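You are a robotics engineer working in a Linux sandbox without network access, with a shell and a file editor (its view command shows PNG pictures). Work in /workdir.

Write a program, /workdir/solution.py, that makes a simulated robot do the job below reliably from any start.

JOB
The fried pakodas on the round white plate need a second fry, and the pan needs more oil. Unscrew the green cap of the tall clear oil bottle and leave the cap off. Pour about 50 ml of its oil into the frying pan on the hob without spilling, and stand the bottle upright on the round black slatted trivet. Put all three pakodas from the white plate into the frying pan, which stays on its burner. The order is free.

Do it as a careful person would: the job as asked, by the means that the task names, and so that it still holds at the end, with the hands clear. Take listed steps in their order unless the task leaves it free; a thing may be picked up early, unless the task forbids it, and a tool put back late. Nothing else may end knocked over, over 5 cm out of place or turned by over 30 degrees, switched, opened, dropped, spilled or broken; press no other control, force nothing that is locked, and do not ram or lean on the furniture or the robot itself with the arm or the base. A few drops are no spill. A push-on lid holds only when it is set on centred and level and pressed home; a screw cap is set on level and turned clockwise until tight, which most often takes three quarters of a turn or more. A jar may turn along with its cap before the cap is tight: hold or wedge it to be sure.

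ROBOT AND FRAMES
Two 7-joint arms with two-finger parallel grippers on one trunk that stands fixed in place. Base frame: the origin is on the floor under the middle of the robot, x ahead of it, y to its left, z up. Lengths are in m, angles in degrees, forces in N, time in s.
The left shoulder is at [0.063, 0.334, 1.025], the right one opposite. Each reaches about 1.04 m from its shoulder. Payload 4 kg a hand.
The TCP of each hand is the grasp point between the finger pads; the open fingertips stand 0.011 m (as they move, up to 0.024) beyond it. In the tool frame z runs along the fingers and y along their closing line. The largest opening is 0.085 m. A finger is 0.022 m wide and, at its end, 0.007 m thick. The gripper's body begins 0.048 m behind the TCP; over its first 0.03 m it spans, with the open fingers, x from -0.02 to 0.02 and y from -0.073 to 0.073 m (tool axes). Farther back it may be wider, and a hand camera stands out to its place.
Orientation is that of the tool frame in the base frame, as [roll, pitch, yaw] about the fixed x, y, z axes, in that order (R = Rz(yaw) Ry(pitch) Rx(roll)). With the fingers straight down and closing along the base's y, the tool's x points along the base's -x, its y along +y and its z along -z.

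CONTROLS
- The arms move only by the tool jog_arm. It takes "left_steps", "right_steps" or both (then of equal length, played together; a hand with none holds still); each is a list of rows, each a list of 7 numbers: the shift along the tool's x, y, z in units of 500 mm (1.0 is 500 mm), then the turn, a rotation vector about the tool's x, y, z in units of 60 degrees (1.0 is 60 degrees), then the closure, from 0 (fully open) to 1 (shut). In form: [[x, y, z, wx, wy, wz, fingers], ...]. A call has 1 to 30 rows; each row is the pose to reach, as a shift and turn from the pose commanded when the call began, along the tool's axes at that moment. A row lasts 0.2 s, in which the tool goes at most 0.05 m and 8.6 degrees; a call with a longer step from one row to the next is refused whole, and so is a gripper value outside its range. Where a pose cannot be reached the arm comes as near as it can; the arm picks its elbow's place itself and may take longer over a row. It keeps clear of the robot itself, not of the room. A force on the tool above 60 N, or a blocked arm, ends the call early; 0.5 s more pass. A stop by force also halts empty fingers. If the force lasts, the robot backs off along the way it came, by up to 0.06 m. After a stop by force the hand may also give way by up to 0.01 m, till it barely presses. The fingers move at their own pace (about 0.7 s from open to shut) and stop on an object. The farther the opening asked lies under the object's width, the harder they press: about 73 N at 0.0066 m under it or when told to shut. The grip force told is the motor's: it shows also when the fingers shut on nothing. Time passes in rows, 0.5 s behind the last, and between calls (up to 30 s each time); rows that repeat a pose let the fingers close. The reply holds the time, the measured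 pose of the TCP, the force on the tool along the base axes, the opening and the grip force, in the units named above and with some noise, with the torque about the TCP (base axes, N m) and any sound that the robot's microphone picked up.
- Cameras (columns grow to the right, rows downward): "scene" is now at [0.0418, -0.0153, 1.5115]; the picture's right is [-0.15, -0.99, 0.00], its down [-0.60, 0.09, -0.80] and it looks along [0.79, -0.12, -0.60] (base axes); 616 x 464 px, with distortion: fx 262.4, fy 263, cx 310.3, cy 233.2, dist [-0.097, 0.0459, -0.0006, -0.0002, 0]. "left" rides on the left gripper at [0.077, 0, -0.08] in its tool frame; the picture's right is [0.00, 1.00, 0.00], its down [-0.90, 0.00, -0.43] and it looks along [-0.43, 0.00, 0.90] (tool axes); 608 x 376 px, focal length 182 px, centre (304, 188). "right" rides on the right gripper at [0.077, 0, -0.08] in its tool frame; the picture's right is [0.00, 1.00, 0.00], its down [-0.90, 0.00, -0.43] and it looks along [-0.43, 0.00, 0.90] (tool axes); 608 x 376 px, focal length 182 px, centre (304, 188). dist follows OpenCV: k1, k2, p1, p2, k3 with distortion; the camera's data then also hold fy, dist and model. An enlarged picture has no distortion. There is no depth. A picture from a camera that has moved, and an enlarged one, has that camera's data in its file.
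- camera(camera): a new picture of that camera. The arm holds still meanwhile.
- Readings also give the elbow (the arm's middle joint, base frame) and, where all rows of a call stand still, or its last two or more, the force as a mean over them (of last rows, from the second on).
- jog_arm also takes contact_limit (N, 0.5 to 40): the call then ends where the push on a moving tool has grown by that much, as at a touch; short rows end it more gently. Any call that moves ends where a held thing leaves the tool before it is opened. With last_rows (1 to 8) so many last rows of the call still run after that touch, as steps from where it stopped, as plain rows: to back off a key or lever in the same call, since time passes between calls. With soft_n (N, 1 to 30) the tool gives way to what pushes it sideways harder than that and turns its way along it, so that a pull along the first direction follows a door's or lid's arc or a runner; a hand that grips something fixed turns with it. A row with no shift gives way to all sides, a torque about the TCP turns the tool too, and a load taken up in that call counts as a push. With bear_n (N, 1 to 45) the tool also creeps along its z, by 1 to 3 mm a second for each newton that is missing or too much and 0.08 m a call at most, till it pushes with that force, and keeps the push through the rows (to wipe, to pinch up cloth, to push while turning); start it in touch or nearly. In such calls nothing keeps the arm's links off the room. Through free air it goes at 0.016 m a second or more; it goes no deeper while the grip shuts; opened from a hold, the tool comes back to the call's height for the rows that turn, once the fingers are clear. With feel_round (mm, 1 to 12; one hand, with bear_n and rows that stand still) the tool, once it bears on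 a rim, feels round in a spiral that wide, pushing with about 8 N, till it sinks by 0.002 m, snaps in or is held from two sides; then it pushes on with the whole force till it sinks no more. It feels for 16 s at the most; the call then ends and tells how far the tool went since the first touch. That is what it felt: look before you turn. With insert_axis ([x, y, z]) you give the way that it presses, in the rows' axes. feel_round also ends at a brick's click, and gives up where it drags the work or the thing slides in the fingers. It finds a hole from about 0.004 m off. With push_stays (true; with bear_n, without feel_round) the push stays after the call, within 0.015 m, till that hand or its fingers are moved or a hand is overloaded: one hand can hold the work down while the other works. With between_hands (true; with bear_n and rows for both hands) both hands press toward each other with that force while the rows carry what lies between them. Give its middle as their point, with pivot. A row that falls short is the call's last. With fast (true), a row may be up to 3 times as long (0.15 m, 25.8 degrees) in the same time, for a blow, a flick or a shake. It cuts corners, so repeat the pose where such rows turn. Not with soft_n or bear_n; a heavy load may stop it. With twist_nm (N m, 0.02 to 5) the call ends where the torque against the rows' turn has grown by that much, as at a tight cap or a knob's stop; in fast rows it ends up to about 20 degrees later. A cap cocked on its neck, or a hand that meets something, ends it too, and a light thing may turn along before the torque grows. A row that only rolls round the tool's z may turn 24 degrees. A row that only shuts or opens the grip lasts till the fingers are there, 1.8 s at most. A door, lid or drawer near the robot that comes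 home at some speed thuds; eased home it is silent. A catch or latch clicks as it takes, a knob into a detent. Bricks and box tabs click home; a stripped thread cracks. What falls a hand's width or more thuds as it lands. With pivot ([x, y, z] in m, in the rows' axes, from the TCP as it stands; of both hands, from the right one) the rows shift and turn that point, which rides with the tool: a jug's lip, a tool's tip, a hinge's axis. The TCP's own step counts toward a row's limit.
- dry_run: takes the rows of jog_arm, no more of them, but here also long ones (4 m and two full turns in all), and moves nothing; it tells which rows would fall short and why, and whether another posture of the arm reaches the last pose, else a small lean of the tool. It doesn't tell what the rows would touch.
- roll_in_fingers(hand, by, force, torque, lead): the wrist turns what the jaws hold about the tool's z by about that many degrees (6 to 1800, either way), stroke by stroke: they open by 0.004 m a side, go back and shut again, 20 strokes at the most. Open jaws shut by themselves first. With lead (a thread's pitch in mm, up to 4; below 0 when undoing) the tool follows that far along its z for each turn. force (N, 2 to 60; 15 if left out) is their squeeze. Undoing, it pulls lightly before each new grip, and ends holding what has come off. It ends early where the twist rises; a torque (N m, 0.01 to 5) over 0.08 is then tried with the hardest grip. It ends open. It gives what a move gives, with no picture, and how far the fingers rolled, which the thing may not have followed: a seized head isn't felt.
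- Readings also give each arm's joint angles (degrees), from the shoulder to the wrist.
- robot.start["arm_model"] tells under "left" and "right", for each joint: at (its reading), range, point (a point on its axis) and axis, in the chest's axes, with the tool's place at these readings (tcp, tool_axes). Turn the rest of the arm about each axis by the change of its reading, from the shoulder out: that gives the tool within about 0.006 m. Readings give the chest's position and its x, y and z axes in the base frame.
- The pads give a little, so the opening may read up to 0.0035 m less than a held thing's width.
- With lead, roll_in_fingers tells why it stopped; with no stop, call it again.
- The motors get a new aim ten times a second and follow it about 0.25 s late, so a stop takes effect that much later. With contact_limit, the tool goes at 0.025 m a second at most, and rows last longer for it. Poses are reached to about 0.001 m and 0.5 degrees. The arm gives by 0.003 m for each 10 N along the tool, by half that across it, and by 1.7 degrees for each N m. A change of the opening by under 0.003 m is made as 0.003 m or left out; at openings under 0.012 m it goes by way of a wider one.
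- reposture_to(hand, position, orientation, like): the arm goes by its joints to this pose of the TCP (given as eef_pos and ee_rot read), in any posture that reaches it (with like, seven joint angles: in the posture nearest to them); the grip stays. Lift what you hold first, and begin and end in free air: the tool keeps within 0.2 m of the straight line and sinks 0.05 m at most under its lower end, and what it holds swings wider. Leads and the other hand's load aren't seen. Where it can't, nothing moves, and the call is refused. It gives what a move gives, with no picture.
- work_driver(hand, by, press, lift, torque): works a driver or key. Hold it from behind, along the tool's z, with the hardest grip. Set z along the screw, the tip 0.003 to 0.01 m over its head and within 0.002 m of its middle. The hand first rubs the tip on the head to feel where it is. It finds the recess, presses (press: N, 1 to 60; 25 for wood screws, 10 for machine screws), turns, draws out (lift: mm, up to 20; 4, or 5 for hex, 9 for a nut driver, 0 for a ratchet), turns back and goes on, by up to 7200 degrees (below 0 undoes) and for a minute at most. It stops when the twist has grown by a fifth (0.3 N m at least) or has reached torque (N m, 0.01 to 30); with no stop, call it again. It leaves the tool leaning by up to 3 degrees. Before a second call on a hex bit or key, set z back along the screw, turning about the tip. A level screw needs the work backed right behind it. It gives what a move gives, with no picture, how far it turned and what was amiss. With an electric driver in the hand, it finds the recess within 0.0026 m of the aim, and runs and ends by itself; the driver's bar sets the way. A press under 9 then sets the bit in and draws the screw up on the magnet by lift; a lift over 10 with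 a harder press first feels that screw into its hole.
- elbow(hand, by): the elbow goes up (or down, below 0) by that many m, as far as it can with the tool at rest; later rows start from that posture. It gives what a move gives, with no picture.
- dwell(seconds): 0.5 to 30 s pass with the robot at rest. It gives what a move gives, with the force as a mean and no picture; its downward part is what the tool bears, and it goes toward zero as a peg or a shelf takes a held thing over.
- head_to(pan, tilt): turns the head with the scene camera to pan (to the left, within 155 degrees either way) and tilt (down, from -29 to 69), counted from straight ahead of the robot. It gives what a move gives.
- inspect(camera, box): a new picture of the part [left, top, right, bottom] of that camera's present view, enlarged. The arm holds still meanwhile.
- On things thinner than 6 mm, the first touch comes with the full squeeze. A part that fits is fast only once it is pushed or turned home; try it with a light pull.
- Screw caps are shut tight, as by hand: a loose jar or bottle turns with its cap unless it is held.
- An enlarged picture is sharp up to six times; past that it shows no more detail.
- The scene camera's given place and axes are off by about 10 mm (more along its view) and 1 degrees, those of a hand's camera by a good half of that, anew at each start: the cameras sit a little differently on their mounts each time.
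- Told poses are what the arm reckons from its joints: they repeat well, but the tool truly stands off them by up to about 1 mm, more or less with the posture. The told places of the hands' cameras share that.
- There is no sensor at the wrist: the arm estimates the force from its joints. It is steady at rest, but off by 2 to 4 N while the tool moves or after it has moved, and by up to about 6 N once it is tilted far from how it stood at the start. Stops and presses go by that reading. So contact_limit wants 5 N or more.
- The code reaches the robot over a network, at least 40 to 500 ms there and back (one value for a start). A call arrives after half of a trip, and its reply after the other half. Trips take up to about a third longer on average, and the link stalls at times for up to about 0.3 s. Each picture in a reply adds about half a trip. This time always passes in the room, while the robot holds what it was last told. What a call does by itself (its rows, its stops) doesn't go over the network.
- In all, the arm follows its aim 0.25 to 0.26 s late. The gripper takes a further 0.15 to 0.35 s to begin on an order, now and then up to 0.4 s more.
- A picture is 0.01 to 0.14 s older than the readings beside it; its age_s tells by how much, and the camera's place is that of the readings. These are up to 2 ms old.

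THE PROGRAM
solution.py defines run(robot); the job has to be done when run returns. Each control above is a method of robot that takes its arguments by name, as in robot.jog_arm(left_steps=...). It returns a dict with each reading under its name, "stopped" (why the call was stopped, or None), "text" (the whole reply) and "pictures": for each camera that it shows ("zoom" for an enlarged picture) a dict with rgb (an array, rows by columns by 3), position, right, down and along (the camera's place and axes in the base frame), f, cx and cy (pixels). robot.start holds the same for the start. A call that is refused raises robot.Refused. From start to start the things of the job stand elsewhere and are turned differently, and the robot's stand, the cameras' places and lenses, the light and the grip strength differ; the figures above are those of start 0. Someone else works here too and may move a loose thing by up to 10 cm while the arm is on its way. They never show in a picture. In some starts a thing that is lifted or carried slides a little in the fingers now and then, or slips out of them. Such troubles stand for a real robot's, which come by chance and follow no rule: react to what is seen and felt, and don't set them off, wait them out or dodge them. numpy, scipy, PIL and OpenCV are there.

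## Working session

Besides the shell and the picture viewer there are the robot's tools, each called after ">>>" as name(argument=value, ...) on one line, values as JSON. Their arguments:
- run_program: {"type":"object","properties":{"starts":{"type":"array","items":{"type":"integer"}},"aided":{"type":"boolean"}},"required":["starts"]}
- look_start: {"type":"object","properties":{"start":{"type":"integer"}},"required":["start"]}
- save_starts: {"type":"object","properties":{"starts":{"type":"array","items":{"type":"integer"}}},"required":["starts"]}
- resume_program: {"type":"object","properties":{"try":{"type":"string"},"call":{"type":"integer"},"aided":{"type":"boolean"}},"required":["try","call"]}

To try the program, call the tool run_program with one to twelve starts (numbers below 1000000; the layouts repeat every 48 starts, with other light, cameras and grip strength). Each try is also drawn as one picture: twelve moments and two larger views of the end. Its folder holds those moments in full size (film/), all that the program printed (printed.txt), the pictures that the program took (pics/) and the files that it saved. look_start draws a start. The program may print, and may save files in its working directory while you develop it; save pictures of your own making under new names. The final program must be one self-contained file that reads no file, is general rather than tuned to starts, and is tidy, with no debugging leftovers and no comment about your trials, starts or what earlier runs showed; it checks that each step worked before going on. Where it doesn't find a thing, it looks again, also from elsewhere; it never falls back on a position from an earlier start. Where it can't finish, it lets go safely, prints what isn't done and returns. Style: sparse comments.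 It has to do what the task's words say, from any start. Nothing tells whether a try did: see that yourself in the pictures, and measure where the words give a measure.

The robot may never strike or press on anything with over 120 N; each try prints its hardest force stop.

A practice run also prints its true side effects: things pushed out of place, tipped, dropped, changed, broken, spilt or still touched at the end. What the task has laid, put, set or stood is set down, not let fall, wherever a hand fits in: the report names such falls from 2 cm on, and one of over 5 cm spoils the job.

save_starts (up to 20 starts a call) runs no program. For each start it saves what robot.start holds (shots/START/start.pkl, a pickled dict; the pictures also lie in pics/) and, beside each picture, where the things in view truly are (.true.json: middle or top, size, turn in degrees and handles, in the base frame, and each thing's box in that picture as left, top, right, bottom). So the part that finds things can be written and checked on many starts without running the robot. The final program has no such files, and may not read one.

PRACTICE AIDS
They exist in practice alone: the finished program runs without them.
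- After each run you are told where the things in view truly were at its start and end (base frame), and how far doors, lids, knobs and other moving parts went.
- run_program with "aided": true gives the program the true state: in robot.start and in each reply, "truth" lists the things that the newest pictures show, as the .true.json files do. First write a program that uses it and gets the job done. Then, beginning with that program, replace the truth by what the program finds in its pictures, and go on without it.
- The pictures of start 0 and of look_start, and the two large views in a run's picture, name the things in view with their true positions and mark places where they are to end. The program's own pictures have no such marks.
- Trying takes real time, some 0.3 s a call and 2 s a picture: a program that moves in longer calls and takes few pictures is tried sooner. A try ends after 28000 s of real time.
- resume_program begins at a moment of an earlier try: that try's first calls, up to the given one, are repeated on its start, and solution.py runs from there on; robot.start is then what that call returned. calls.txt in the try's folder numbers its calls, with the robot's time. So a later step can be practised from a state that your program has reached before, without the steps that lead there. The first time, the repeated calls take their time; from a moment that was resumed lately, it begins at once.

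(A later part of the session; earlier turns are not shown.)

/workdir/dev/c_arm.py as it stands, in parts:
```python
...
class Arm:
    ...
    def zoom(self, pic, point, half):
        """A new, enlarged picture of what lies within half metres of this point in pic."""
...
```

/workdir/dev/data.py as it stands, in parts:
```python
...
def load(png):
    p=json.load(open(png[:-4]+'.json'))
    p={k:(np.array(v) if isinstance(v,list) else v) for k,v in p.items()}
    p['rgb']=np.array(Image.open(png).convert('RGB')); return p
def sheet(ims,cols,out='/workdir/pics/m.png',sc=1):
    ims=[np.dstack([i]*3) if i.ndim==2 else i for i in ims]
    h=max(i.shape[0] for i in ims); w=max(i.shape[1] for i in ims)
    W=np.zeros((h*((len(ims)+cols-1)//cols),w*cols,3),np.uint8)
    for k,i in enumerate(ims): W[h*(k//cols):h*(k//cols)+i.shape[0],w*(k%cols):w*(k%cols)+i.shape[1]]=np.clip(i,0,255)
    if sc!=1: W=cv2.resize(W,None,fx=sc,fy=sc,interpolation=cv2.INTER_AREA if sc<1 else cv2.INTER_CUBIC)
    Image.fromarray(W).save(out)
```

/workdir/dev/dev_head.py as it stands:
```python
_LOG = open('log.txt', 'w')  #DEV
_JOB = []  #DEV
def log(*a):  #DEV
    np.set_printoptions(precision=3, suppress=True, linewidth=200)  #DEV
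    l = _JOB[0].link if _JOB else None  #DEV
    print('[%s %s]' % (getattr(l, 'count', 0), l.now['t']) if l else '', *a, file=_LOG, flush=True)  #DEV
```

```bash
cd /workdir/runs; ls | awk -F_ '{print $1}' | uniq -c; ls 018_start3 018_start3/pics | head -120; cat 018_start3/log.txt | cut -c1-260 | tail -60
```

```text
      1 002
      1 005
      1 006
      1 007
      1 008
      1 009
      1 010
      1 011
      1 012
      4 013
      1 014
      1 015
      1 016
     12 017
     12 018
      8 019
      9 020
     12 021
     11 022
     12 023
     12 024
      8 025
      8 026
     10 027
     12 028
     10 029
018_start3:
calls.txt
film
film.png
log.txt
pics
printed.txt
solution.py

018_start3/pics:
000_left.json
000_left.png
000_right.json
000_right.png
000_scene.json
000_scene.png
003_right.json
003_right.png
006_right.json
006_right.png
008_right.json
008_right.png
011_right.json
011_right.png
014_right.json
014_right.png
018_left.json
018_left.png
020_left.json
020_left.png
023_left.json
023_left.png
025_left.json
025_left.png
028_left.json
028_left.png
030_left.json
030_left.png
033_left.json
033_left.png
036_left.json
036_left.png
039_left.json
039_left.png
041_left.json
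041_left.png
060_left.json
060_left.png
064_left.json
064_left.png
069_left.json
069_left.png
070_zoom.json
070_zoom.png
072_left.json
072_left.png
075_left.json
075_left.png
078_left.json
078_left.png
080_left.json
080_left.png
083_left.json
083_left.png
108_left.json
108_left.png
112_left.json
112_left.png
116_left.json
116_left.png
117_zoom.json
117_zoom.png
120_left.json
120_left.png
122_left.json
122_left.png
124_left.json
124_left.png
127_left.json
127_left.png
129_left.json
129_left.png
153_left.json
153_left.png
155_left.json
155_left.png
157_left.json
157_left.png
159_left.json
159_left.png
162_left.json
162_left.png
185_left.json
185_left.png
187_left.json
187_left.png
190_left.json
190_left.png
192_left.json
192_left.png
194_left.json
194_left.png
196_left.json
196_left.png
199_left.json
199_left.png
201_left.json
201_left.png
203_left.json
203_left.png
205_left.json
205_left.png
208_left.json
208_left.png
210_left.json
210_left.png
212_left.json
212_left.png
214_left.json
214_left.png
[180 336.9]  sight [0.488 0.28  0.888] err mm [0.414 1.381] true [0.488, 0.279, 0.888] -101.0 6
[182 342.6]  sight [0.487 0.279 0.888] err mm [-0.976  0.16 ] true [0.488, 0.279, 0.888] -101.0 6
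[182 342.6]  lump yaw 81 width 0.0258 [0.488 0.28  0.888] err mm [-0.281  0.77 ] true [0.488, 0.279, 0.888] -101.0 6
[184 344.6]  sight [0.487 0.281 0.888] err mm [-0.686  1.785] true [0.488, 0.279, 0.888] -101.0 6
[186 347.5]  sight [0.487 0.281 0.888] err mm [-0.566  2.199] true [0.488, 0.279, 0.888] -101.0 6
[187 349.8]    ! jog_arm stopped in row 6 (left hand): the force on the tool changed by as much as was asked; the commanded pose now lies on the row's line, as far along as th {}
[187 349.8]  touch 0.8800 [np.float64(0.06413851788166776), np.float64(0.04307173727843176)] [0.3, 1.6, -1.0] [ 0.881 -0.17  14.2  ]
[189 352.2]   grip 0.0248 0.0252 0.1
[191 355.3]   grip 0.0230 0.0232 0.0
[193 358.3]   grip 0.0212 0.0212 0.0
[197 364.3] Traceback (most recent call last):
  File "solution.py", line 1049, in run
    job.move_pakodas()
    ~~~~~~~~~~~~~~~~^^
  File "solution.py", line 640, in move_pakodas
    raise Unfinished(f'{len(self.in_pan)} of the 3 pakodas are seen in the pan')
<run_path>.Unfinished: 2 of the 3 pakodas are seen in the pan

[199 368.8] cap [ 0.412 -0.326  1.146] err mm [-2.887  1.34 ] true [0.415, -0.327, 1.137] -111.0 0
[204 375.2]  cap [ 0.415 -0.326  1.146] err mm [-0.466  1.319] true [0.415, -0.327, 1.137] -111.0 0
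[207 381.2]  cap [ 0.414 -0.329  1.146] err mm [-0.699 -2.069] true [0.415, -0.327, 1.137] -111.0 0
[210 385.2]  cap [ 0.412 -0.327  1.146] err mm [-2.814 -0.01 ] true [0.415, -0.327, 1.137] -111.0 0
[214 388.9]  cap down [ 0.412 -0.327  1.146] err mm [-3.113 -0.306] true [0.415, -0.327, 1.137] -111.0 0
[216 392.8]  cap grip 0.0364 81.9 -1.0
[220 405.9]  label [-19.812  -0.488   2.21   -2.015] 0.81
[220 405.9] facing -19.81240018816627 [{'name': 'sunflower oil bottle', 'centre': [0.415, -0.327, 1.006], 'size': [0.08, 0.08, 0.273], 'yaw': -110.0, 'tilt': 0, 'foot_top_z': [0.87, 1.143]}] [ 0.414 -0.327  0.87 ]
[223 409.9]  label [18.322 -0.251  2.901 -2.358] 0.65
[223 409.9] facing 18.321777971275722 [{'name': 'sunflower oil bottle', 'centre': [0.416, -0.327, 1.007], 'size': [0.08, 0.08, 0.273], 'yaw': -71.0, 'tilt': 0, 'foot_top_z': [0.87, 1.143]}] [ 0.414 -0.327  0.87 ]
[229 420.9] body 0.076 0.0775 10.4
[231 423.9] body 0.075 0.0772 14.6
[233 427.1] body 0.074 0.0768 20.2
[235 430.2] body 0.073 0.0765 24.1
[236 430.2] in hand gripped 0.0765 24.1 (array([37.   , -0.297, -0.531]), 0, -71.0)
[237 456.2]    ! roll_in_fingers it has come off its thread and is still held {'fingers rolled': -290.0, 'strokes': 3}
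[237 456.2] roll [-0.001 -0.001  0.008] 0.0364 81.6 0.0765 23.5 [-10.8, 5.8, -12.3, 79.8, 1.2, 94.3, 150.0]
[239 458.3] in hand opened 0.0765 24.0 (array([37.5  ,  0.162,  0.155]), 0, -71.0)
[245 478.0] in hand at pan 0.0765 23.5 (array([37.2  ,  0.134, -0.179]), 0, -10.0)
[248 486.5]    ! jog_arm stopped in row 11 (right hand): the force on the tool changed by as much as was asked; the commanded pose now lies on the row's line, as far along as  {}
[249 486.5] cap down [-0.001 -0.001  0.   ] 0.0364 [{'name': 'lid', 'centre': [0.415, -0.329, 0.879], 'size': [0.037, 0.037, 0.018], 'yaw': 69.0, 'tilt': 0, 'foot_top_z': [0.87, 0.888]}]
[255 497.9] in hand tilted 0.0768 24.7 (array([36.407,  0.748, -0.111]), 72, -10.0)
[260 502.8] tilt 76.0 76.00 total 0.0 [[0.0, 0.0], [1.5, 1.1]]
[265 507.4] tilt 80.0 80.20 total 0.0 [[0.0, 0.0], [1.5, -3.3]]
[272 513.8] tilt 81.5 81.60 total 7.1 [[0.0, 0.0], [1.5, 3.3], [3.3, 4.4]]
[279 520.2] tilt 83.0 82.60 total 11.1 [[0.0, 0.0], [1.5, 2.2], [3.3, 2.2]]
[284 525.5] tilt 84.5 84.80 total 8.9 [[0.0, 0.0], [1.5, -2.2]]
[289 530.2] tilt 86.0 86.00 total 6.6 [[0.0, 0.0], [1.5, -2.2]]
[294 534.8] tilt 87.5 87.50 total 6.6 [[0.0, 0.0], [1.5, 0.0]]
[299 539.5] tilt 89.0 89.00 total 6.6 [[0.0, 0.0], [1.5, 0.0]]
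[306 545.9] tilt 90.5 90.30 total 14.8 [[0.0, 0.0], [1.5, 3.3], [3.4, 5.5]]
[319 557.8] tilt 92.0 92.00 total 41.4 [[0.0, 0.0], [1.5, 5.5], [3.4, 11.1], [5.2, 16.6], [7.0, 23.3], [8.9, 22.2]]
[324 562.3] tilt 93.5 93.50 total 61.4 [[0.0, 0.0], [1.5, 11.1]]
[331 564.7] in hand poured 0.0768 24.1 (array([35.714, -0.443,  0.077]), 87, -10.0)
[333 570.1] in hand upright 0.0765 23.8 (array([36.304,  0.127, -0.962]), 0, -10.0)
[334 570.1] trivet [ 0.544 -0.061  0.888] err mm [-2.51   0.511] true [0.547, -0.062, 0.879] -119.0 0
[337 578.9] in hand hover 0.0765 23.3 (array([36.4  , -0.05 , -0.726]), 0, -70.0)
[339 578.9] hover trivet [ 0.544 -0.062  0.888] err mm [-2.806  0.315] true [0.547, -0.062, 0.879] -119.0 0
[340 584.6]    ! jog_arm stopped in row 19 (left hand): the force on the tool changed by as much as was asked; the commanded pose now lies on the row's line, as far along as t {}
[340 584.6] stood [ 0.    -0.001 -0.   ]
[341 584.6] in hand stood 0.0765 23.4 (array([36.101,  0.177, -0.797]), 0, -70.0)
[346 591.9] end [{'name': 'sunflower oil bottle', 'centre': [0.545, -0.064, 1.024], 'size': [0.08, 0.08, 0.273], 'yaw': -70.0, 'tilt': 0, 'foot_top_z': [0.888, 1.161]}] [ 0.544 -0.061  0.888]
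```

```bash
cd /workdir; cat dev/lib.py dev/data.py; cat dev/mock.py; cat mont.py crop.py
```

```text
import os
os.chdir('/tmp')
exec(open('/workdir/dev/a_geo.py').read()+open('/workdir/dev/dev_head.py').read()+open('/workdir/dev/b_see.py').read())
def log(*a): print(*a)
from data import *
import glob
np.set_printoptions(precision=3,suppress=True,linewidth=200)
import pickle,json,numpy as np,cv2
from PIL import Image
def start(s):
    d=pickle.load(open(f'/workdir/shots/{s}/start.pkl','rb')); T={}
    for c in ('scene','left','right'):
        for t in json.load(open(f'/workdir/shots/{s}/pics/000_{c}.true.json'))['things']:
            if 'centre' in t and t['centre'] not in [u['centre'] for u in T.get(t['name'],[])]: T.setdefault(t['name'],[]).append(t)
    return d,T
def load(png):
    p=json.load(open(png[:-4]+'.json'))
    p={k:(np.array(v) if isinstance(v,list) else v) for k,v in p.items()}
    p['rgb']=np.array(Image.open(png).convert('RGB')); return p
def sheet(ims,cols,out='/workdir/pics/m.png',sc=1):
    ims=[np.dstack([i]*3) if i.ndim==2 else i for i in ims]
    h=max(i.shape[0] for i in ims); w=max(i.shape[1] for i in ims)
    W=np.zeros((h*((len(ims)+cols-1)//cols),w*cols,3),np.uint8)
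    for k,i in enumerate(ims): W[h*(k//cols):h*(k//cols)+i.shape[0],w*(k%cols):w*(k%cols)+i.shape[1]]=np.clip(i,0,255)
    if sc!=1: W=cv2.resize(W,None,fx=sc,fy=sc,interpolation=cv2.INTER_AREA if sc<1 else cv2.INTER_CUBIC)
    Image.fromarray(W).save(out)
import os,sys,traceback,numpy as np
os.environ['OMP_NUM_THREADS']='1'
os.chdir('/tmp'); sys.path.insert(0,'/workdir/dev')
from data import start
from scipy.spatial.transform import Rotation as Rot
class Refused(Exception): pass
# bottle model
g=np.arange(-0.039,0.0391,0.001); zz=np.arange(0.004,0.273,0.002)
X,Y,Z=np.meshgrid(g,g,zz,indexing='ij')
half=np.interp(Z,[0.185,0.245],[0.0385,0.0125]); rad=np.interp(Z,[0.185,0.21,0.245],[0.02,0.0277,0.0125])
ins=np.hypot(np.maximum(abs(X)-half+rad,0),np.maximum(abs(Y)-half+rad,0))<rad
Yi,Zi=Y[ins],Z[ins]
TS=np.arange(50,130,1.0)
VRET=np.array([(((Zi-0.273)*np.cos(np.radians(t))-(Yi-0.0125)*np.sin(np.radians(t)))<0).sum()*0.002 for t in TS])
VRET=np.convolve(np.pad(VRET,1,'reflect',reflect_type='odd'),[.25,.5,.25],'valid')
class Mock:
    Refused=Refused
    def __init__(s,n,S,seed=0,V=None):
        s.rng=np.random.default_rng(n+1000*seed); s.S=S
        d,T=start(n); s.start=d; s.t=0; s.lat=s.rng.uniform(0.04,0.5); s.warn=[]
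        c=lambda k:np.array(T[k][0]['centre'],float)
        s.pan=S['at_height'](c('frying pan')+[0.034,0.076,0],S['PAN_RIM']); s.plate=S['at_height'](s.pan+[-0.328,0.28,0],0.89)
        s.bottle=S['at_height'](c('sunflower oil bottle'),0.87); s.byaw=T['sunflower oil bottle'][0]['yaw']
        s.trivet=S['at_height'](c('trivet'),0.888) if 'trivet' in T else next(t for t in (S['find_trivet0'](d['pictures'][k]) for k in ('left','right','scene')) if t is not None)
        s.pak=[S['at_height'](s.plate+o,0.8885) for o in ([-.025,.04,0],[-.025,-.04,0],[.04,0,0])]
        s.ch={h:S['Chain'](d['arm_model'][h],np.array(d['chest position']),d['chest axes']) for h in ('left','right')}
        s.p={h:np.array(d[h+'_eef_pos']) for h in s.ch}; s.R={h:Rot.from_euler('xyz',d[h+'_ee_rot'],degrees=True).as_matrix() for h in s.ch}
        s.q={h:np.array(d[h+'_joint angles'],float) for h in s.ch}
        s.w={h:0.085 for h in s.ch}; s.f={h:0 for h in s.ch}; s.held={h:None for h in s.ch}
        s.capoff=False; s.cap=None; s.V=s.V0=V or s.rng.uniform(250,600); s.bias=0; s.drift=0; s.terr=0; s.calls=0; s.pics=0; s.tpour=None
        s.k=s.rng.uniform(0.7,1.4); s.tiltlag=0
    def tick(s,dt):
        n=max(1,int(dt/0.05)); acc=[]
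        for _ in range(n):
            if s.held['left'] and s.held['left'][0]=='bottle':
                tilt=np.degrees(np.arccos(min(1,s.R['left'][2,0])))+s.terr
                s.tiltlag+=(tilt-s.tiltlag)*min(1,dt/n/0.25)
                ex=s.V-np.interp(s.tiltlag,TS,VRET,left=1e4)
                if ex>0:
                    s.V-=s.k*6.6*(ex/55)**1.5*dt/n
                    s.tpour=s.tpour or s.t
            s.drift+=-s.drift*dt/n/60+s.rng.normal()*0.008*np.sqrt(dt/n); s.t+=dt/n
            acc.append((s.V0-s.V)*0.92*9.81e-3+s.bias+s.drift)
        return np.mean(acc)
    def reply(s,stopped=None,**k):
        s.calls+=1
        r=dict(t=round(s.t,1),stopped=stopped,text='',pictures={}); r.update(k)
        for h in s.ch:
            r.update({h+'_eef_pos':s.p[h].round(4).tolist(),h+'_ee_rot':Rot.from_matrix(s.R[h]).as_euler('xyz',degrees=True).round(2).tolist(),h+'_grip_width':s.w[h],h+'_gripper_force':s.f[h],h+'_joint angles':s.q[h].round(1).tolist(),h+'_wrist_force':[0,0,0],h+'_moment':[0,0,0]})
        r['truth']=[dict(name='sunflower oil bottle',centre=(s.bottle+[0,0,0.136]).tolist(),yaw=s.byaw,tilt=0)]
        s.tick(s.lat*s.rng.uniform(1,1.5))
        return r
    def follow(s,h,p,R):
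        ch=s.ch[h]; q=s.q[h].copy(); lo,hi=np.array(s.start['arm_model'][h]['range'],float).T
        for i in range(12):
            P,Q,pts,ax=ch.forward(q); miss=np.r_[p-P,0.3*Rot.from_matrix(R@Q.T).as_rotvec()]
            if np.linalg.norm(miss)<3e-4: break
            J=np.vstack([np.cross(ax,P-pts).T,0.3*ax.T]); q=np.clip(q+np.degrees(J.T@np.linalg.solve(J@J.T+1e-4*np.eye(6),miss)),lo,hi)
        if np.linalg.norm(miss)>2e-3 or np.abs(q-s.q[h]).max()>25 or (np.minimum(q-lo,hi-q)<1).any():
            f=[x.name for x in traceback.extract_stack() if 'solution' in x.filename]
            s.warn.append(('/'.join(f[1:-2]),h,p.round(2).tolist(),q.round().astype(int).tolist(),round(np.linalg.norm(miss),3)))
        s.q[h]=q; s.set(h,p,R)
    def set(s,h,p,R):
        k=s.held[h]
        if k:
            if k[0]=='pak': s.pak[k[1]]=p+R@k[2]
            elif k[0]=='cap' and s.capoff: s.cap=p+R@k[2]
            else:
                s.bottle=p+R@k[2]; s.byaw+=np.degrees(Rot.from_matrix(R@s.R[h].T).as_rotvec()[2])
        s.p[h],s.R[h]=p,R
    def grip(s,h,w):
        p,R=s.p[h],s.R[h]; obj=None
        for i,k in enumerate(s.pak):
            if np.linalg.norm(k-p)<0.025: obj=('pak',i,R.T@(k-p)); size=0.029
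        if np.linalg.norm(s.bottle+[0,0,0.28]-p)<0.02 and not s.capoff: obj=('cap',0,R.T@(s.bottle-p)); size=0.036
        if s.capoff and np.linalg.norm(s.cap-p)<0.03: obj=('cap',0,R.T@(s.cap-p)); size=0.036
        if s.held[h] and s.held[h][0]=='bottle' or np.linalg.norm(s.bottle+[0,0,0.1]-p)<0.02: obj=('bottle',0,R.T@(s.bottle-p)); size=0.0785
        if obj and w<size: s.held[h]=obj; s.w[h]=size; s.f[h]=min(73,(size-w)*(4000 if obj[0]=='pak' else 11000))
        else: s.held[h]=None; s.w[h]=w; s.f[h]=0
    def floor(s,h,p):
        k=s.held[h]
        if k and (k[0]=='bottle' or k[0]=='cap' and not s.capoff):
            b=p+s.R[h]@k[2]; return b[2]<(0.888 if np.linalg.norm((b-s.trivet)[:2])<0.09 else 0.87)-0.0005
        return p[2]-0.0225<(0.878 if np.linalg.norm((p-s.plate)[:2])<0.1 else 0.87)
    def jog_arm(s,left_steps=None,right_steps=None,contact_limit=None,**k):
        h='left' if left_steps else 'right'; rows=np.array(left_steps or right_steps)
        assert 1<=len(rows)<=30 and np.isfinite(rows).all() and (0<=rows[:,6]).all() and (rows[:,6]<=1).all()
        p0,R0=s.p[h].copy(),s.R[h].copy(); a,A=p0,R0; poses=[]
        for r in rows:
            p,R=p0+R0@r[:3]*0.5,R0@Rot.from_rotvec(r[3:6]*60,degrees=True).as_matrix()
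            if np.linalg.norm(p-a)>0.05 or np.degrees(Rot.from_matrix(A.T@R).magnitude())>8.6: raise Refused('row too long %.3f %.1f'%(np.linalg.norm(p-a),np.degrees(Rot.from_matrix(A.T@R).magnitude())))
            a,A=p,R; poses.append((p,R,r[6]))
        stopped=None
        for p,R,c in poses:
            if s.floor(h,p):
                if not contact_limit: s.warn.append(('rammed',h,p))
                stopped='contact'; break
            dt=max(0.2,np.linalg.norm(p-s.p[h])/0.025 if contact_limit else 0)
            if np.linalg.norm(p-s.p[h])>1e-4: s.bias=s.rng.normal()*0.5; s.terr=s.rng.normal()*0.25
            s.follow(h,p,R); s.grip(h,0.085*(1-c)); s.tick(dt)
        s.tick(0.5)
        return s.reply(stopped)
    def reposture_to(s,hand,position,orientation,like):
        s.q[hand]=np.array(like); s.set(hand,np.array(position),Rot.from_euler('xyz',orientation,degrees=True).as_matrix()); s.tick(3.5); return s.reply()
    def pic(s,camera):
        s.pics+=1; p=dict(s.start['pictures'][camera]); p['hand']=camera
        if camera!='scene':
            R=s.R[camera]; p.update(position=s.p[camera]+R@[0.077,0,-0.08],right=R[:,1],down=R@[-.9,0,-.43],along=R@[-.43,0,.9])
        return p
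    def camera(s,camera): return {k:v for k,v in s.reply(pictures={camera:s.pic(camera)}).items() if k in ('pictures','truth')}
    def inspect(s,camera,box):
        assert 0<=box[0]<box[2]<=616 and 0<=box[1]<box[3]<=464,box
        return {k:v for k,v in s.reply(pictures={'zoom':s.pic(camera)}).items() if k in ('pictures','truth')}
    def head_to(s,pan,tilt): return s.reply()
    def dwell(s,seconds):
        m=s.tick(seconds); s.tick(0.5); return s.reply(**{'left_mean force':[0,0,round(m+s.rng.normal()*0.008,2)]})
    def follow2(s,h):
        q=s.q[h].copy(); q[6]=s.rng.uniform(150,175); s.R[h]=s.ch[h].forward(q)[1]; s.q[h]=q
    def roll_in_fingers(s,hand,**k):
        s.capoff=True; s.follow2(hand); s.cap=s.bottle+[0,0,0.267]; s.held[hand]=('cap',0,s.R[hand].T@(s.cap-s.p[hand])); s.tick(40); return s.reply(text='it has come off its thread and is still held')
def one(n,seed=0,V=None):
    S={}; exec(compile(open('/workdir/solution.py').read(),'solution.py','exec'),S)
    S['find_trivet0']=S['find_trivet']; m=Mock(n,S,seed,V)
    ins=lambda p,a:a is None or a[0]<p[0]<a[1] and a[2]<p[1]<a[3]
    ell=np.c_[0.0155*np.cos(np.arange(0,6.3,.3)),0.018*np.sin(np.arange(0,6.3,.3))]
    def bare(pics,bottle,trivet):
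        x,y=np.meshgrid(np.arange(0.2,0.8,0.01),np.arange(-0.8,0.55,0.01),indexing='ij'); P=np.c_[x.ravel(),y.ravel(),np.full(x.size,0.87)]
        return P,np.min([P[:,0]-(m.pan[0]-0.478),m.pan[0]-0.21-P[:,0],S['apart'](P,trivet)-0.09,S['apart'](P,m.plate)-0.1,P[:,1]+0.8],0)
    S.update(find_pan=lambda *a,**k:m.pan.copy(),find_plate=lambda *a,**k:m.plate.copy(),find_trivet=lambda *a,**k:m.trivet.copy(),mount_error=lambda p:np.zeros(6),bare_worktop=bare,find_facing=lambda *a:m.byaw,
      find_cap=lambda p,a=None:m.bottle+[0,0,0.276],find_pakodas=lambda p,z,a:[(S['at_height'](k,z),k[:2]+ell) for k in m.pak if ins(k,a)])
    if os.path.exists('/workdir/dev/mock_extra.py'): exec(open('/workdir/dev/mock_extra.py').read())
    err=''
    try: S['run'](m)
    except Exception: err=traceback.format_exc()[-420:]
    return n,m,err
def line(n):
    n,m,err=one(n)
    w={}
    for x in m.warn: w.setdefault(x[0],x)
    return '%d t %.0f after pour %.0f calls %d pics %d V0 %.0f poured %.1f inpan %d off %.3f %s %s'%(n,m.t,m.t-(m.tpour or m.t),m.calls,m.pics,m.V0,m.V0-m.V,sum(np.linalg.norm((k-m.pan)[:2])<0.07 for k in m.pak),np.linalg.norm(m.bottle-m.trivet),list(w.values()) or '',err)
if __name__=='__main__':
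    import multiprocessing,warnings; warnings.simplefilter('ignore')
    if len(sys.argv)==1: print(dict(zip(TS[10:50:3].astype(int).tolist(),VRET[10:50:3].round().tolist())))
    with multiprocessing.Pool(2) as P:
        for l in P.imap(line,list(map(int,sys.argv[1:])) or range(48)): print(l,flush=True)
import sys
from PIL import Image
out=sys.argv[1]; cols=int(sys.argv[2]); sc=float(sys.argv[3]); fs=sys.argv[4:]
ims=[Image.open(f).convert('RGB') for f in fs]
w=max(i.width for i in ims); h=max(i.height for i in ims)
W=Image.new('RGB',(w*cols,h*((len(ims)+cols-1)//cols)))
for k,m in enumerate(ims): W.paste(m,(w*(k%cols),h*(k//cols)))
if sc!=1: W=W.resize((int(W.width*sc),int(W.height*sc)),Image.LANCZOS)
W.save(out)
import sys,cv2,numpy as np
out,cols,sc,box=sys.argv[1],int(sys.argv[2]),float(sys.argv[3]),list(map(int,sys.argv[4].split(',')))
ims=[]
for f in sys.argv[5:]:
    im=cv2.imread(f)[box[1]:box[3],box[0]:box[2]]
    im=cv2.resize(im,None,fx=sc,fy=sc,interpolation=cv2.INTER_CUBIC)
    cv2.putText(im,f.split('/')[-1],(3,14),0,0.5,(0,0,255),1)
    ims.append(im)
while len(ims)%cols: ims.append(ims[0]*0)
cv2.imwrite(out,np.vstack([np.hstack(ims[i:i+cols]) for i in range(0,len(ims),cols)]))
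```

```bash
cd /workdir/runs; sed -n '250,335p' 018_start3/calls.txt | cut -c1-170; ls 018_start3/pics | grep png | awk -F_ '$1>250' | tr '\n' ' '; cat 018_start3/printed.txt | head; cat 018_start3/pics/257_zoom.json 2>/dev/null | head -50; ls -la 017_start3/pour.pkl
```

```text
250 488.3 s jog_arm
251 490.8 s jog_arm
252 493.5 s jog_arm
253 497.9 s jog_arm
254 498.1 s inspect
255 498.5 s camera
256 499.5 s jog_arm
257 499.7 s inspect
258 501.3 s dwell
259 502.8 s dwell
260 503.0 s inspect
261 504.1 s jog_arm
262 504.3 s inspect
263 505.9 s dwell
264 507.4 s dwell
265 507.6 s inspect
266 508.7 s jog_arm
267 508.9 s inspect
268 510.5 s dwell
269 512.0 s dwell
270 512.2 s inspect
271 513.8 s dwell
272 514.0 s inspect
273 515.0 s jog_arm
274 515.2 s inspect
275 516.9 s dwell
276 518.4 s dwell
277 518.6 s inspect
278 520.2 s dwell
279 520.4 s inspect
280 522.2 s jog_arm
281 522.4 s inspect
282 524.0 s dwell
283 525.5 s dwell
284 525.7 s inspect
285 526.9 s jog_arm
286 527.1 s inspect
287 528.7 s dwell
288 530.2 s dwell
289 530.4 s inspect
290 531.4 s jog_arm
291 531.6 s inspect
292 533.3 s dwell
293 534.8 s dwell
294 535.0 s inspect
295 536.2 s jog_arm
296 536.4 s inspect
297 538.0 s dwell
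298 539.5 s dwell
299 539.7 s inspect
300 540.7 s jog_arm
301 540.9 s inspect
302 542.5 s dwell
303 544.0 s dwell
304 544.3 s inspect
305 545.9 s dwell
306 546.1 s inspect
307 547.1 s jog_arm
308 547.3 s inspect
309 548.9 s dwell
310 550.4 s dwell
311 550.6 s inspect
312 552.3 s dwell
313 552.5 s inspect
314 554.1 s dwell
315 554.3 s inspect
316 555.9 s dwell
317 556.1 s inspect
318 557.8 s dwell
319 558.0 s inspect
320 559.0 s jog_arm
321 559.2 s inspect
322 560.8 s dwell
323 562.3 s dwell
324 562.5 s inspect
325 563.8 s jog_arm
326 564.7 s jog_arm
327 564.9 s inspect
328 565.2 s camera
329 565.5 s inspect
330 565.8 s inspect
331 566.1 s camera
332 570.1 s jog_arm
333 570.3 s camera
334 570.7 s camera
335 576.4 s jog_arm
251_zoom.png 257_left.png 258_zoom.png 260_left.png 261_zoom.png 275_left.png 279_left.png 285_left.png 290_right.png 295_zoom.png 296_left.png 298_zoom.png 301_zoom.png 303_zoom.png 307_zoom.png 309_zoom.png 312_zoom.png 314_zoom.png 316_zoom.png 319_zoom.png 321_zoom.png 323_zoom.png 326_zoom.png 328_zoom.png 331_zoom.png 333_zoom.png 337_zoom.png 339_zoom.png 342_zoom.png 344_zoom.png 347_zoom.png 349_zoom.png 351_zoom.png 354_zoom.png 356_zoom.png 358_zoom.png 360_zoom.png 362_zoom.png 364_zoom.png 367_zoom.png 371_zoom.png 372_right.png 373_zoom.png 374_zoom.png 375_left.png 377_left.png 378_right.png 381_left.png 382_right.png 383_zoom.png 385_left.png 389_left.png 390_right.png -rw-r--r-- 1 agent agent 1372983 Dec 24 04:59 017_start3/pour.pkl
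```

```bash
cd /workdir/runs; for d in 018_start*; do echo "== $d"; grep ' tilt ' $d/log.txt | cut -c1-200 | tail -6; done
```

```text
== 018_start1
[271 478.4] tilt 76.0 76.00 total 0.0 [[0.0, 0.0], [1.3, 0.0]]
[276 482.1] tilt 80.0 79.90 total 0.0 [[0.0, 0.0], [1.4, 1.1]]
[281 485.7] tilt 81.5 81.80 total 0.0 [[0.0, 0.0], [1.4, 75.3]]
== 018_start10
[328 602.8] tilt 84.5 84.50 total 0.0 [[0.0, 0.0], [1.6, 1.1]]
[333 607.7] tilt 86.0 86.00 total 0.0 [[0.0, 0.0], [1.6, -3.3]]
[338 612.6] tilt 87.5 87.60 total 0.0 [[0.0, 0.0], [1.6, 0.0]]
[343 617.4] tilt 89.0 88.90 total 0.0 [[0.0, 0.0], [1.5, -4.4]]
[356 630.1] tilt 90.5 90.50 total 25.9 [[0.0, 0.0], [1.5, 3.3], [3.5, 11.1], [5.5, 15.5], [7.4, 22.2], [9.4, 23.3]]
[361 635.0] tilt 92.0 92.00 total 45.9 [[0.0, 0.0], [1.5, 11.1]]
== 018_start15
[209 440.4] tilt 86.0 86.00 total 0.0 [[0.0, 0.0], [1.6, 1.1]]
[214 445.7] tilt 87.5 87.60 total 0.0 [[0.0, 0.0], [1.6, -1.1]]
[221 453.4] tilt 89.0 89.00 total 5.8 [[0.0, 0.0], [1.6, 3.3], [3.9, 3.3]]
[226 458.6] tilt 90.5 90.40 total 1.4 [[0.0, 0.0], [1.6, -4.4]]
[233 466.2] tilt 92.0 92.00 total 9.6 [[0.0, 0.0], [1.7, 2.2], [3.9, 6.6]]
[238 471.4] tilt 93.5 93.50 total 34.8 [[0.0, 0.0], [1.6, 14.4]]
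== 018_start18
[288 471.8] tilt 86.0 86.10 total 0.0 [[0.0, 0.0], [1.4, 1.1]]
[293 475.4] tilt 87.5 87.70 total 0.0 [[0.0, 0.0], [1.3, 1.1]]
[298 479.1] tilt 89.0 88.70 total 0.0 [[0.0, 0.0], [1.4, 1.1]]
[303 482.7] tilt 90.5 90.50 total 0.0 [[0.0, 0.0], [1.3, 0.0]]
[310 487.8] tilt 92.0 92.10 total 0.0 [[0.0, 0.0], [1.4, 2.2], [2.8, 1.1]]
[329 501.6] tilt 93.5 93.70 total 50.5 [[0.0, 0.0], [1.4, 11.1], [2.8, 17.7], [4.3, 24.4], [5.7, 27.7], [7.2, 31.0], [8.6, 35.5], [10.1, 37.7], [11.5, 41.0]]
== 018_start21
[282 495.2] tilt 86.0 86.00 total 0.0 [[0.0, 0.0], [1.5, 0.0]]
[289 501.0] tilt 87.5 87.50 total 0.0 [[0.0, 0.0], [1.5, 2.2], [3.1, 2.2]]
[294 505.2] tilt 89.0 88.90 total 0.0 [[0.0, 0.0], [1.5, 1.1]]
[299 509.4] tilt 90.5 90.50 total 0.0 [[0.0, 0.0], [1.5, -4.4]]
[304 513.5] tilt 92.0 91.90 total 0.0 [[0.0, 0.0], [1.4, 1.1]]
[315 522.6] tilt 93.5 93.50 total 44.5 [[0.0, 0.0], [1.5, 10.0], [3.1, 19.9], [4.8, 28.8], [6.4, 36.6]]
== 018_start24
[330 563.2] tilt 86.0 86.30 total 0.0 [[0.0, 0.0], [1.4, 1.1]]
[335 567.7] tilt 87.5 87.30 total 0.0 [[0.0, 0.0], [1.3, 1.1]]
[340 571.5] tilt 89.0 88.90 total 0.0 [[0.0, 0.0], [1.4, 0.0]]
[345 575.3] tilt 90.5 90.80 total 0.0 [[0.0, 0.0], [1.4, -1.1]]
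[350 579.1] tilt 92.0 91.90 total 0.0 [[0.0, 0.0], [1.3, 0.0]]
[357 584.5] tilt 93.5 93.50 total 35.6 [[0.0, 0.0], [1.3, 12.2], [2.9, 24.4]]
== 018_start3
[289 530.2] tilt 86.0 86.00 total 6.6 [[0.0, 0.0], [1.5, -2.2]]
[294 534.8] tilt 87.5 87.50 total 6.6 [[0.0, 0.0], [1.5, 0.0]]
[299 539.5] tilt 89.0 89.00 total 6.6 [[0.0, 0.0], [1.5, 0.0]]
[306 545.9] tilt 90.5 90.30 total 14.8 [[0.0, 0.0], [1.5, 3.3], [3.4, 5.5]]
[319 557.8] tilt 92.0 92.00 total 41.4 [[0.0, 0.0], [1.5, 5.5], [3.4, 11.1], [5.2, 16.6], [7.0, 23.3], [8.9, 22.2]]
[324 562.3] tilt 93.5 93.50 total 61.4 [[0.0, 0.0], [1.5, 11.1]]
== 018_start33
[238 428.3] tilt 84.5 84.50 total 0.0 [[0.0, 0.0], [1.5, 2.2], [3.3, -1.1]]
[243 432.8] tilt 86.0 86.00 total 0.0 [[0.0, 0.0], [1.5, -2.2]]
[250 439.0] tilt 87.5 87.40 total 5.1 [[0.0, 0.0], [1.5, 2.2], [3.3, 3.3]]
[255 443.5] tilt 89.0 88.90 total 7.1 [[0.0, 0.0], [1.5, 1.1]]
[260 447.9] tilt 90.5 90.60 total 7.1 [[0.0, 0.0], [1.5, 0.0]]
[273 459.6] tilt 92.0 92.00 total 44.3 [[0.0, 0.0], [1.5, 7.8], [3.3, 16.6], [5.1, 24.4], [6.9, 29.9], [8.7, 31.0]]
== 018_start36
[338 660.5] tilt 84.5 84.80 total 12.3 [[0.0, 0.0], [1.5, 2.2], [3.6, 3.3]]
[343 665.5] tilt 86.0 85.80 total 11.2 [[0.0, 0.0], [1.6, -1.1]]
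[348 670.7] tilt 87.5 87.60 total 13.1 [[0.0, 0.0], [1.6, 1.1]]
[355 677.9] tilt 89.0 89.20 total 18.0 [[0.0, 0.0], [1.7, 2.2], [3.9, 3.3]]
[362 684.9] tilt 90.5 90.20 total 21.1 [[0.0, 0.0], [1.7, 4.4], [3.7, 0.0]]
[373 696.2] tilt 92.0 92.10 total 56.2 [[0.0, 0.0], [1.5, 7.8], [3.6, 14.4], [5.7, 17.7], [7.7, 28.8]]
== 018_start43
[330 592.8] tilt 86.0 85.90 total 0.0 [[0.0, 0.0], [1.5, 1.1]]
[335 597.1] tilt 87.5 87.30 total 0.0 [[0.0, 0.0], [1.5, 0.0]]
[340 601.4] tilt 89.0 89.10 total 0.0 [[0.0, 0.0], [1.5, 0.0]]
[345 605.7] tilt 90.5 90.70 total 0.0 [[0.0, 0.0], [1.5, 1.1]]
[358 616.9] tilt 92.0 91.80 total 35.7 [[0.0, 0.0], [1.5, 10.0], [3.2, 18.8], [4.9, 22.2], [6.6, 26.6], [8.4, 27.7]]
[363 621.2] tilt 93.5 93.40 total 53.6 [[0.0, 0.0], [1.5, 10.0]]
== 018_start5
[377 622.4] tilt 84.5 84.60 total 3.8 [[0.0, 0.0], [1.3, 0.0]]
[382 626.0] tilt 86.0 85.90 total 1.6 [[0.0, 0.0], [1.3, -2.2]]
[389 631.1] tilt 87.5 87.50 total 8.9 [[0.0, 0.0], [1.4, 3.3], [2.8, 4.4]]
[394 634.7] tilt 89.0 88.90 total 11.0 [[0.0, 0.0], [1.3, 1.1]]
[399 638.3] tilt 90.5 90.50 total 7.7 [[0.0, 0.0], [1.3, -3.3]]
[412 647.7] tilt 92.0 92.10 total 50.6 [[0.0, 0.0], [1.4, 10.0], [2.8, 16.6], [4.2, 23.3], [5.7, 26.6], [7.1, 34.3]]
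== 018_start6
[231 480.8] tilt 84.5 84.80 total 24.1 [[0.0, 0.0], [1.7, 1.1]]
[236 486.2] tilt 86.0 85.80 total 26.0 [[0.0, 0.0], [1.6, 1.1]]
[241 491.8] tilt 87.5 87.60 total 21.6 [[0.0, 0.0], [1.7, -4.4]]
[246 497.3] tilt 89.0 88.60 total 21.6 [[0.0, 0.0], [1.7, 0.0]]
[253 504.9] tilt 90.5 90.70 total 25.5 [[0.0, 0.0], [1.7, 5.5], [3.8, 0.0]]
[258 510.4] tilt 92.0 92.20 total 40.6 [[0.0, 0.0], [1.7, 8.9]]
```

```bash
cd /workdir/runs/018_start18/pics; ls | grep png | awk -F_ '$1>270' | tr '\n' ' '; echo; python3 - <<'E'
import json,glob,numpy as np
for f in sorted(glob.glob('*zoom.json')):
    p=json.load(open(f))
    if int(f[:3])>270: print(f, np.round(np.degrees(np.arcsin(p['right'][2])),2), p.get('age_s'), p['f'], list(p.keys()) if f.startswith('3') and int(f[:3])<303 else '')
E
```

```text
275_left.png 279_left.png 286_left.png 291_right.png 296_zoom.png 297_left.png 299_zoom.png 302_zoom.png 304_zoom.png 308_zoom.png 310_zoom.png 313_zoom.png 315_zoom.png 318_zoom.png 320_zoom.png 323_zoom.png 325_zoom.png 328_zoom.png 330_zoom.png 333_zoom.png 335_zoom.png 338_zoom.png 340_zoom.png 344_zoom.png 346_zoom.png 349_zoom.png 351_zoom.png 353_zoom.png 356_zoom.png 358_zoom.png 360_zoom.png 362_zoom.png 364_zoom.png 366_zoom.png 368_zoom.png 370_zoom.png 373_zoom.png 374_right.png 375_zoom.png 376_zoom.png 377_left.png 380_left.png 381_right.png 385_left.png 386_right.png 387_zoom.png 390_left.png 394_left.png 395_right.png 
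296_zoom.json -71.77 0.039 454.2 
299_zoom.json -76.41 0.038 454.2 
302_zoom.json -76.36 0.047 454.2 ['position', 'right', 'down', 'along', 'f', 'cx', 'cy', 'age_s']
304_zoom.json -80.0 0.054 454.2 
308_zoom.json -79.93 0.052 454.2 
310_zoom.json -81.57 0.035 454.2 
313_zoom.json -81.57 0.044 454.2 
315_zoom.json -83.03 0.051 454.2 
318_zoom.json -83.03 0.026 454.2 
320_zoom.json -84.38 0.053 454.2 
323_zoom.json -84.38 0.051 454.2 
325_zoom.json -86.2 0.024 454.2 
328_zoom.json -86.11 0.033 454.2 
330_zoom.json -87.71 0.04 454.2 
333_zoom.json -87.71 0.049 454.2 
335_zoom.json -88.85 0.032 454.2 
338_zoom.json -88.6 0.03 454.2 
340_zoom.json -90.0 0.047 454.2 
344_zoom.json -90.0 0.046 454.2 
346_zoom.json -87.86 0.052 454.2 
349_zoom.json -87.86 0.051 454.2 
351_zoom.json -87.86 0.034 454.2 
353_zoom.json -86.38 0.027 454.2 
356_zoom.json -86.38 0.025 454.2 
358_zoom.json -86.38 0.042 454.2 
360_zoom.json -86.38 0.024 454.2 
362_zoom.json -86.38 0.04 454.2 
364_zoom.json -86.38 0.023 454.2 
366_zoom.json -86.38 0.039 454.2 
368_zoom.json -86.38 0.055 454.2 
370_zoom.json -86.38 0.048 454.2 
373_zoom.json -87.71 0.047 454.2 
375_zoom.json -0.14 0.054 426.1 
376_zoom.json -87.71 0.041 454.2 
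387_zoom.json -0.14 0.029 525.0 
```

```bash
cd /workdir/runs/018_start18/pics; python3 /workdir/mont.py /workdir/pics/m.png 3 1 296_zoom.png 318_zoom.png 338_zoom.png 351_zoom.png 358_zoom.png 370_zoom.png 373_zoom.png 375_zoom.png 377_left.png
```

```text
(no output)
```

View /workdir/pics/m.png

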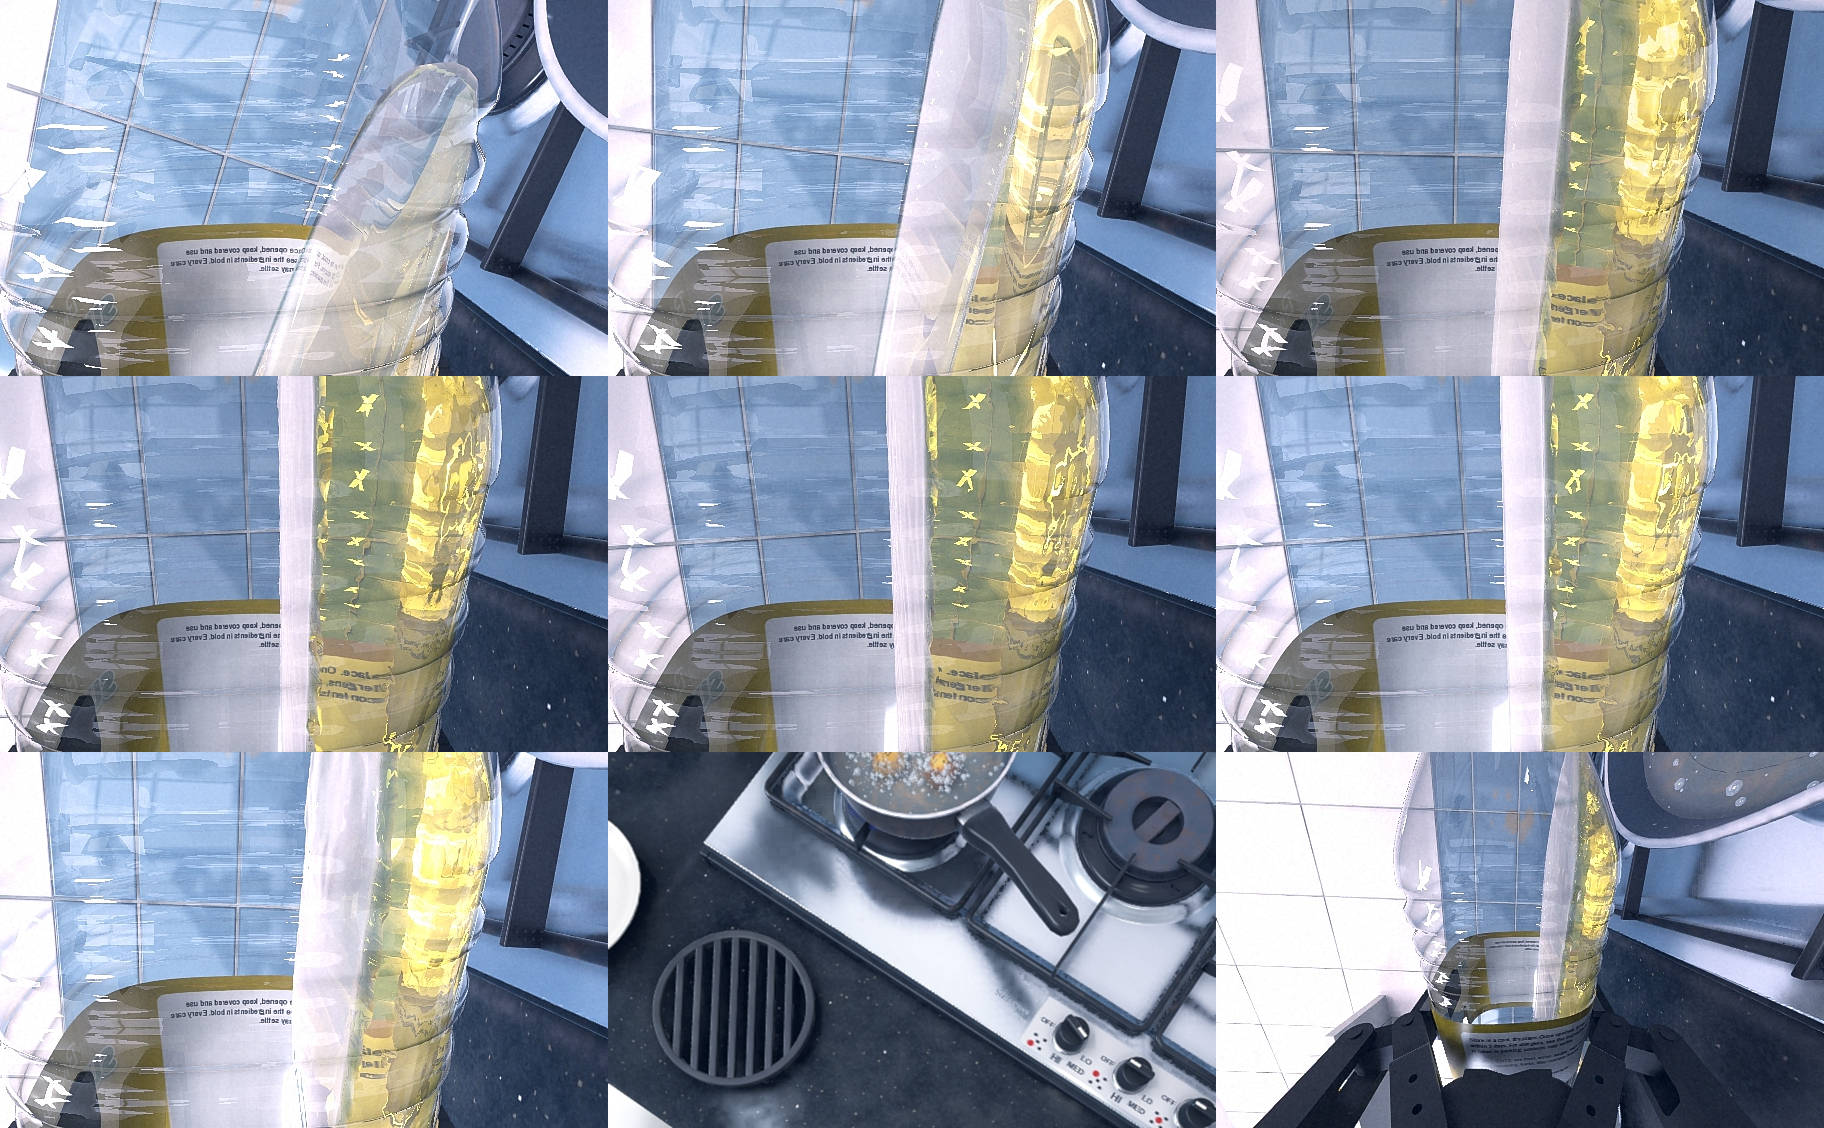

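```bash
cd /workdir/runs; cat > /workdir/dev/p0.py <<'E'
import sys; sys.path.insert(0,'/workdir/dev')
from lib import *
import json,re
def series(s,batch='018'):
    d=f'/workdir/runs/{batch}_start{s}'
    fs=sorted(glob.glob(d+'/pics/*.png'))
    fs=[f for f in fs if not f.split('/')[-1].startswith('000')]
    calls=[l.split() for l in open(d+'/calls.txt') if l[0].isdigit()]
    pc=[(int(c[0]),float(c[1])) for c in calls if c[3] in('camera','inspect')]
    assert len(pc)==len(fs),(len(pc),len(fs))
    out=[]
    for (n,t),f in zip(pc,fs):
        j=json.load(open(f[:-4]+'.json'))
        out.append(dict(n=n,t=t,f=f,j=j))
    return out
def tilt_of(j):
    r,dn,al=(np.array(j[k]) for k in('right','down','along'))
    x=-0.9*dn-0.43*al
    return np.degrees(np.arctan2(-r[2],x[2]/np.linalg.norm(x)))
def pours(s,batch='018'):
    return [o for o in series(s,batch) if 'zoom' in o['f'] and tilt_of(o['j'])>60 and abs(o['j']['along'][2])<0.25 and o['n']>150]
if __name__=='__main__':
    ims=[]
    for s in (1,3,5,6,10,15,21,24,33,36,43,18):
        P=pours(s); 
        o=P[-3] if s!=1 else P[-1]
        print(s,len(P),tilt_of(o['j']),o['j']['f'],o['j']['cx'])
        ims.append(load(o['f'])['rgb'])
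    sheet(ims,3)
E
python3 /workdir/dev/p0.py
```

```text
1 7 81.74344593270732 454.2 247.7
3 32 93.49411015392799 454.2 247.7
5 29 92.09510913649194 454.2 247.7
6 27 92.19762407565119 454.2 247.7
10 28 92.00556252349773 454.2 247.7
15 28 93.61995925883787 454.2 247.7
21 29 93.57088562391483 454.2 247.7
24 26 93.57255325641016 454.2 247.7
33 29 92.00096832086183 454.2 247.7
36 30 92.10064338250552 454.2 247.7
43 30 93.4475384888429 454.2 247.7
18 33 93.68263687771517 454.2 247.7
```

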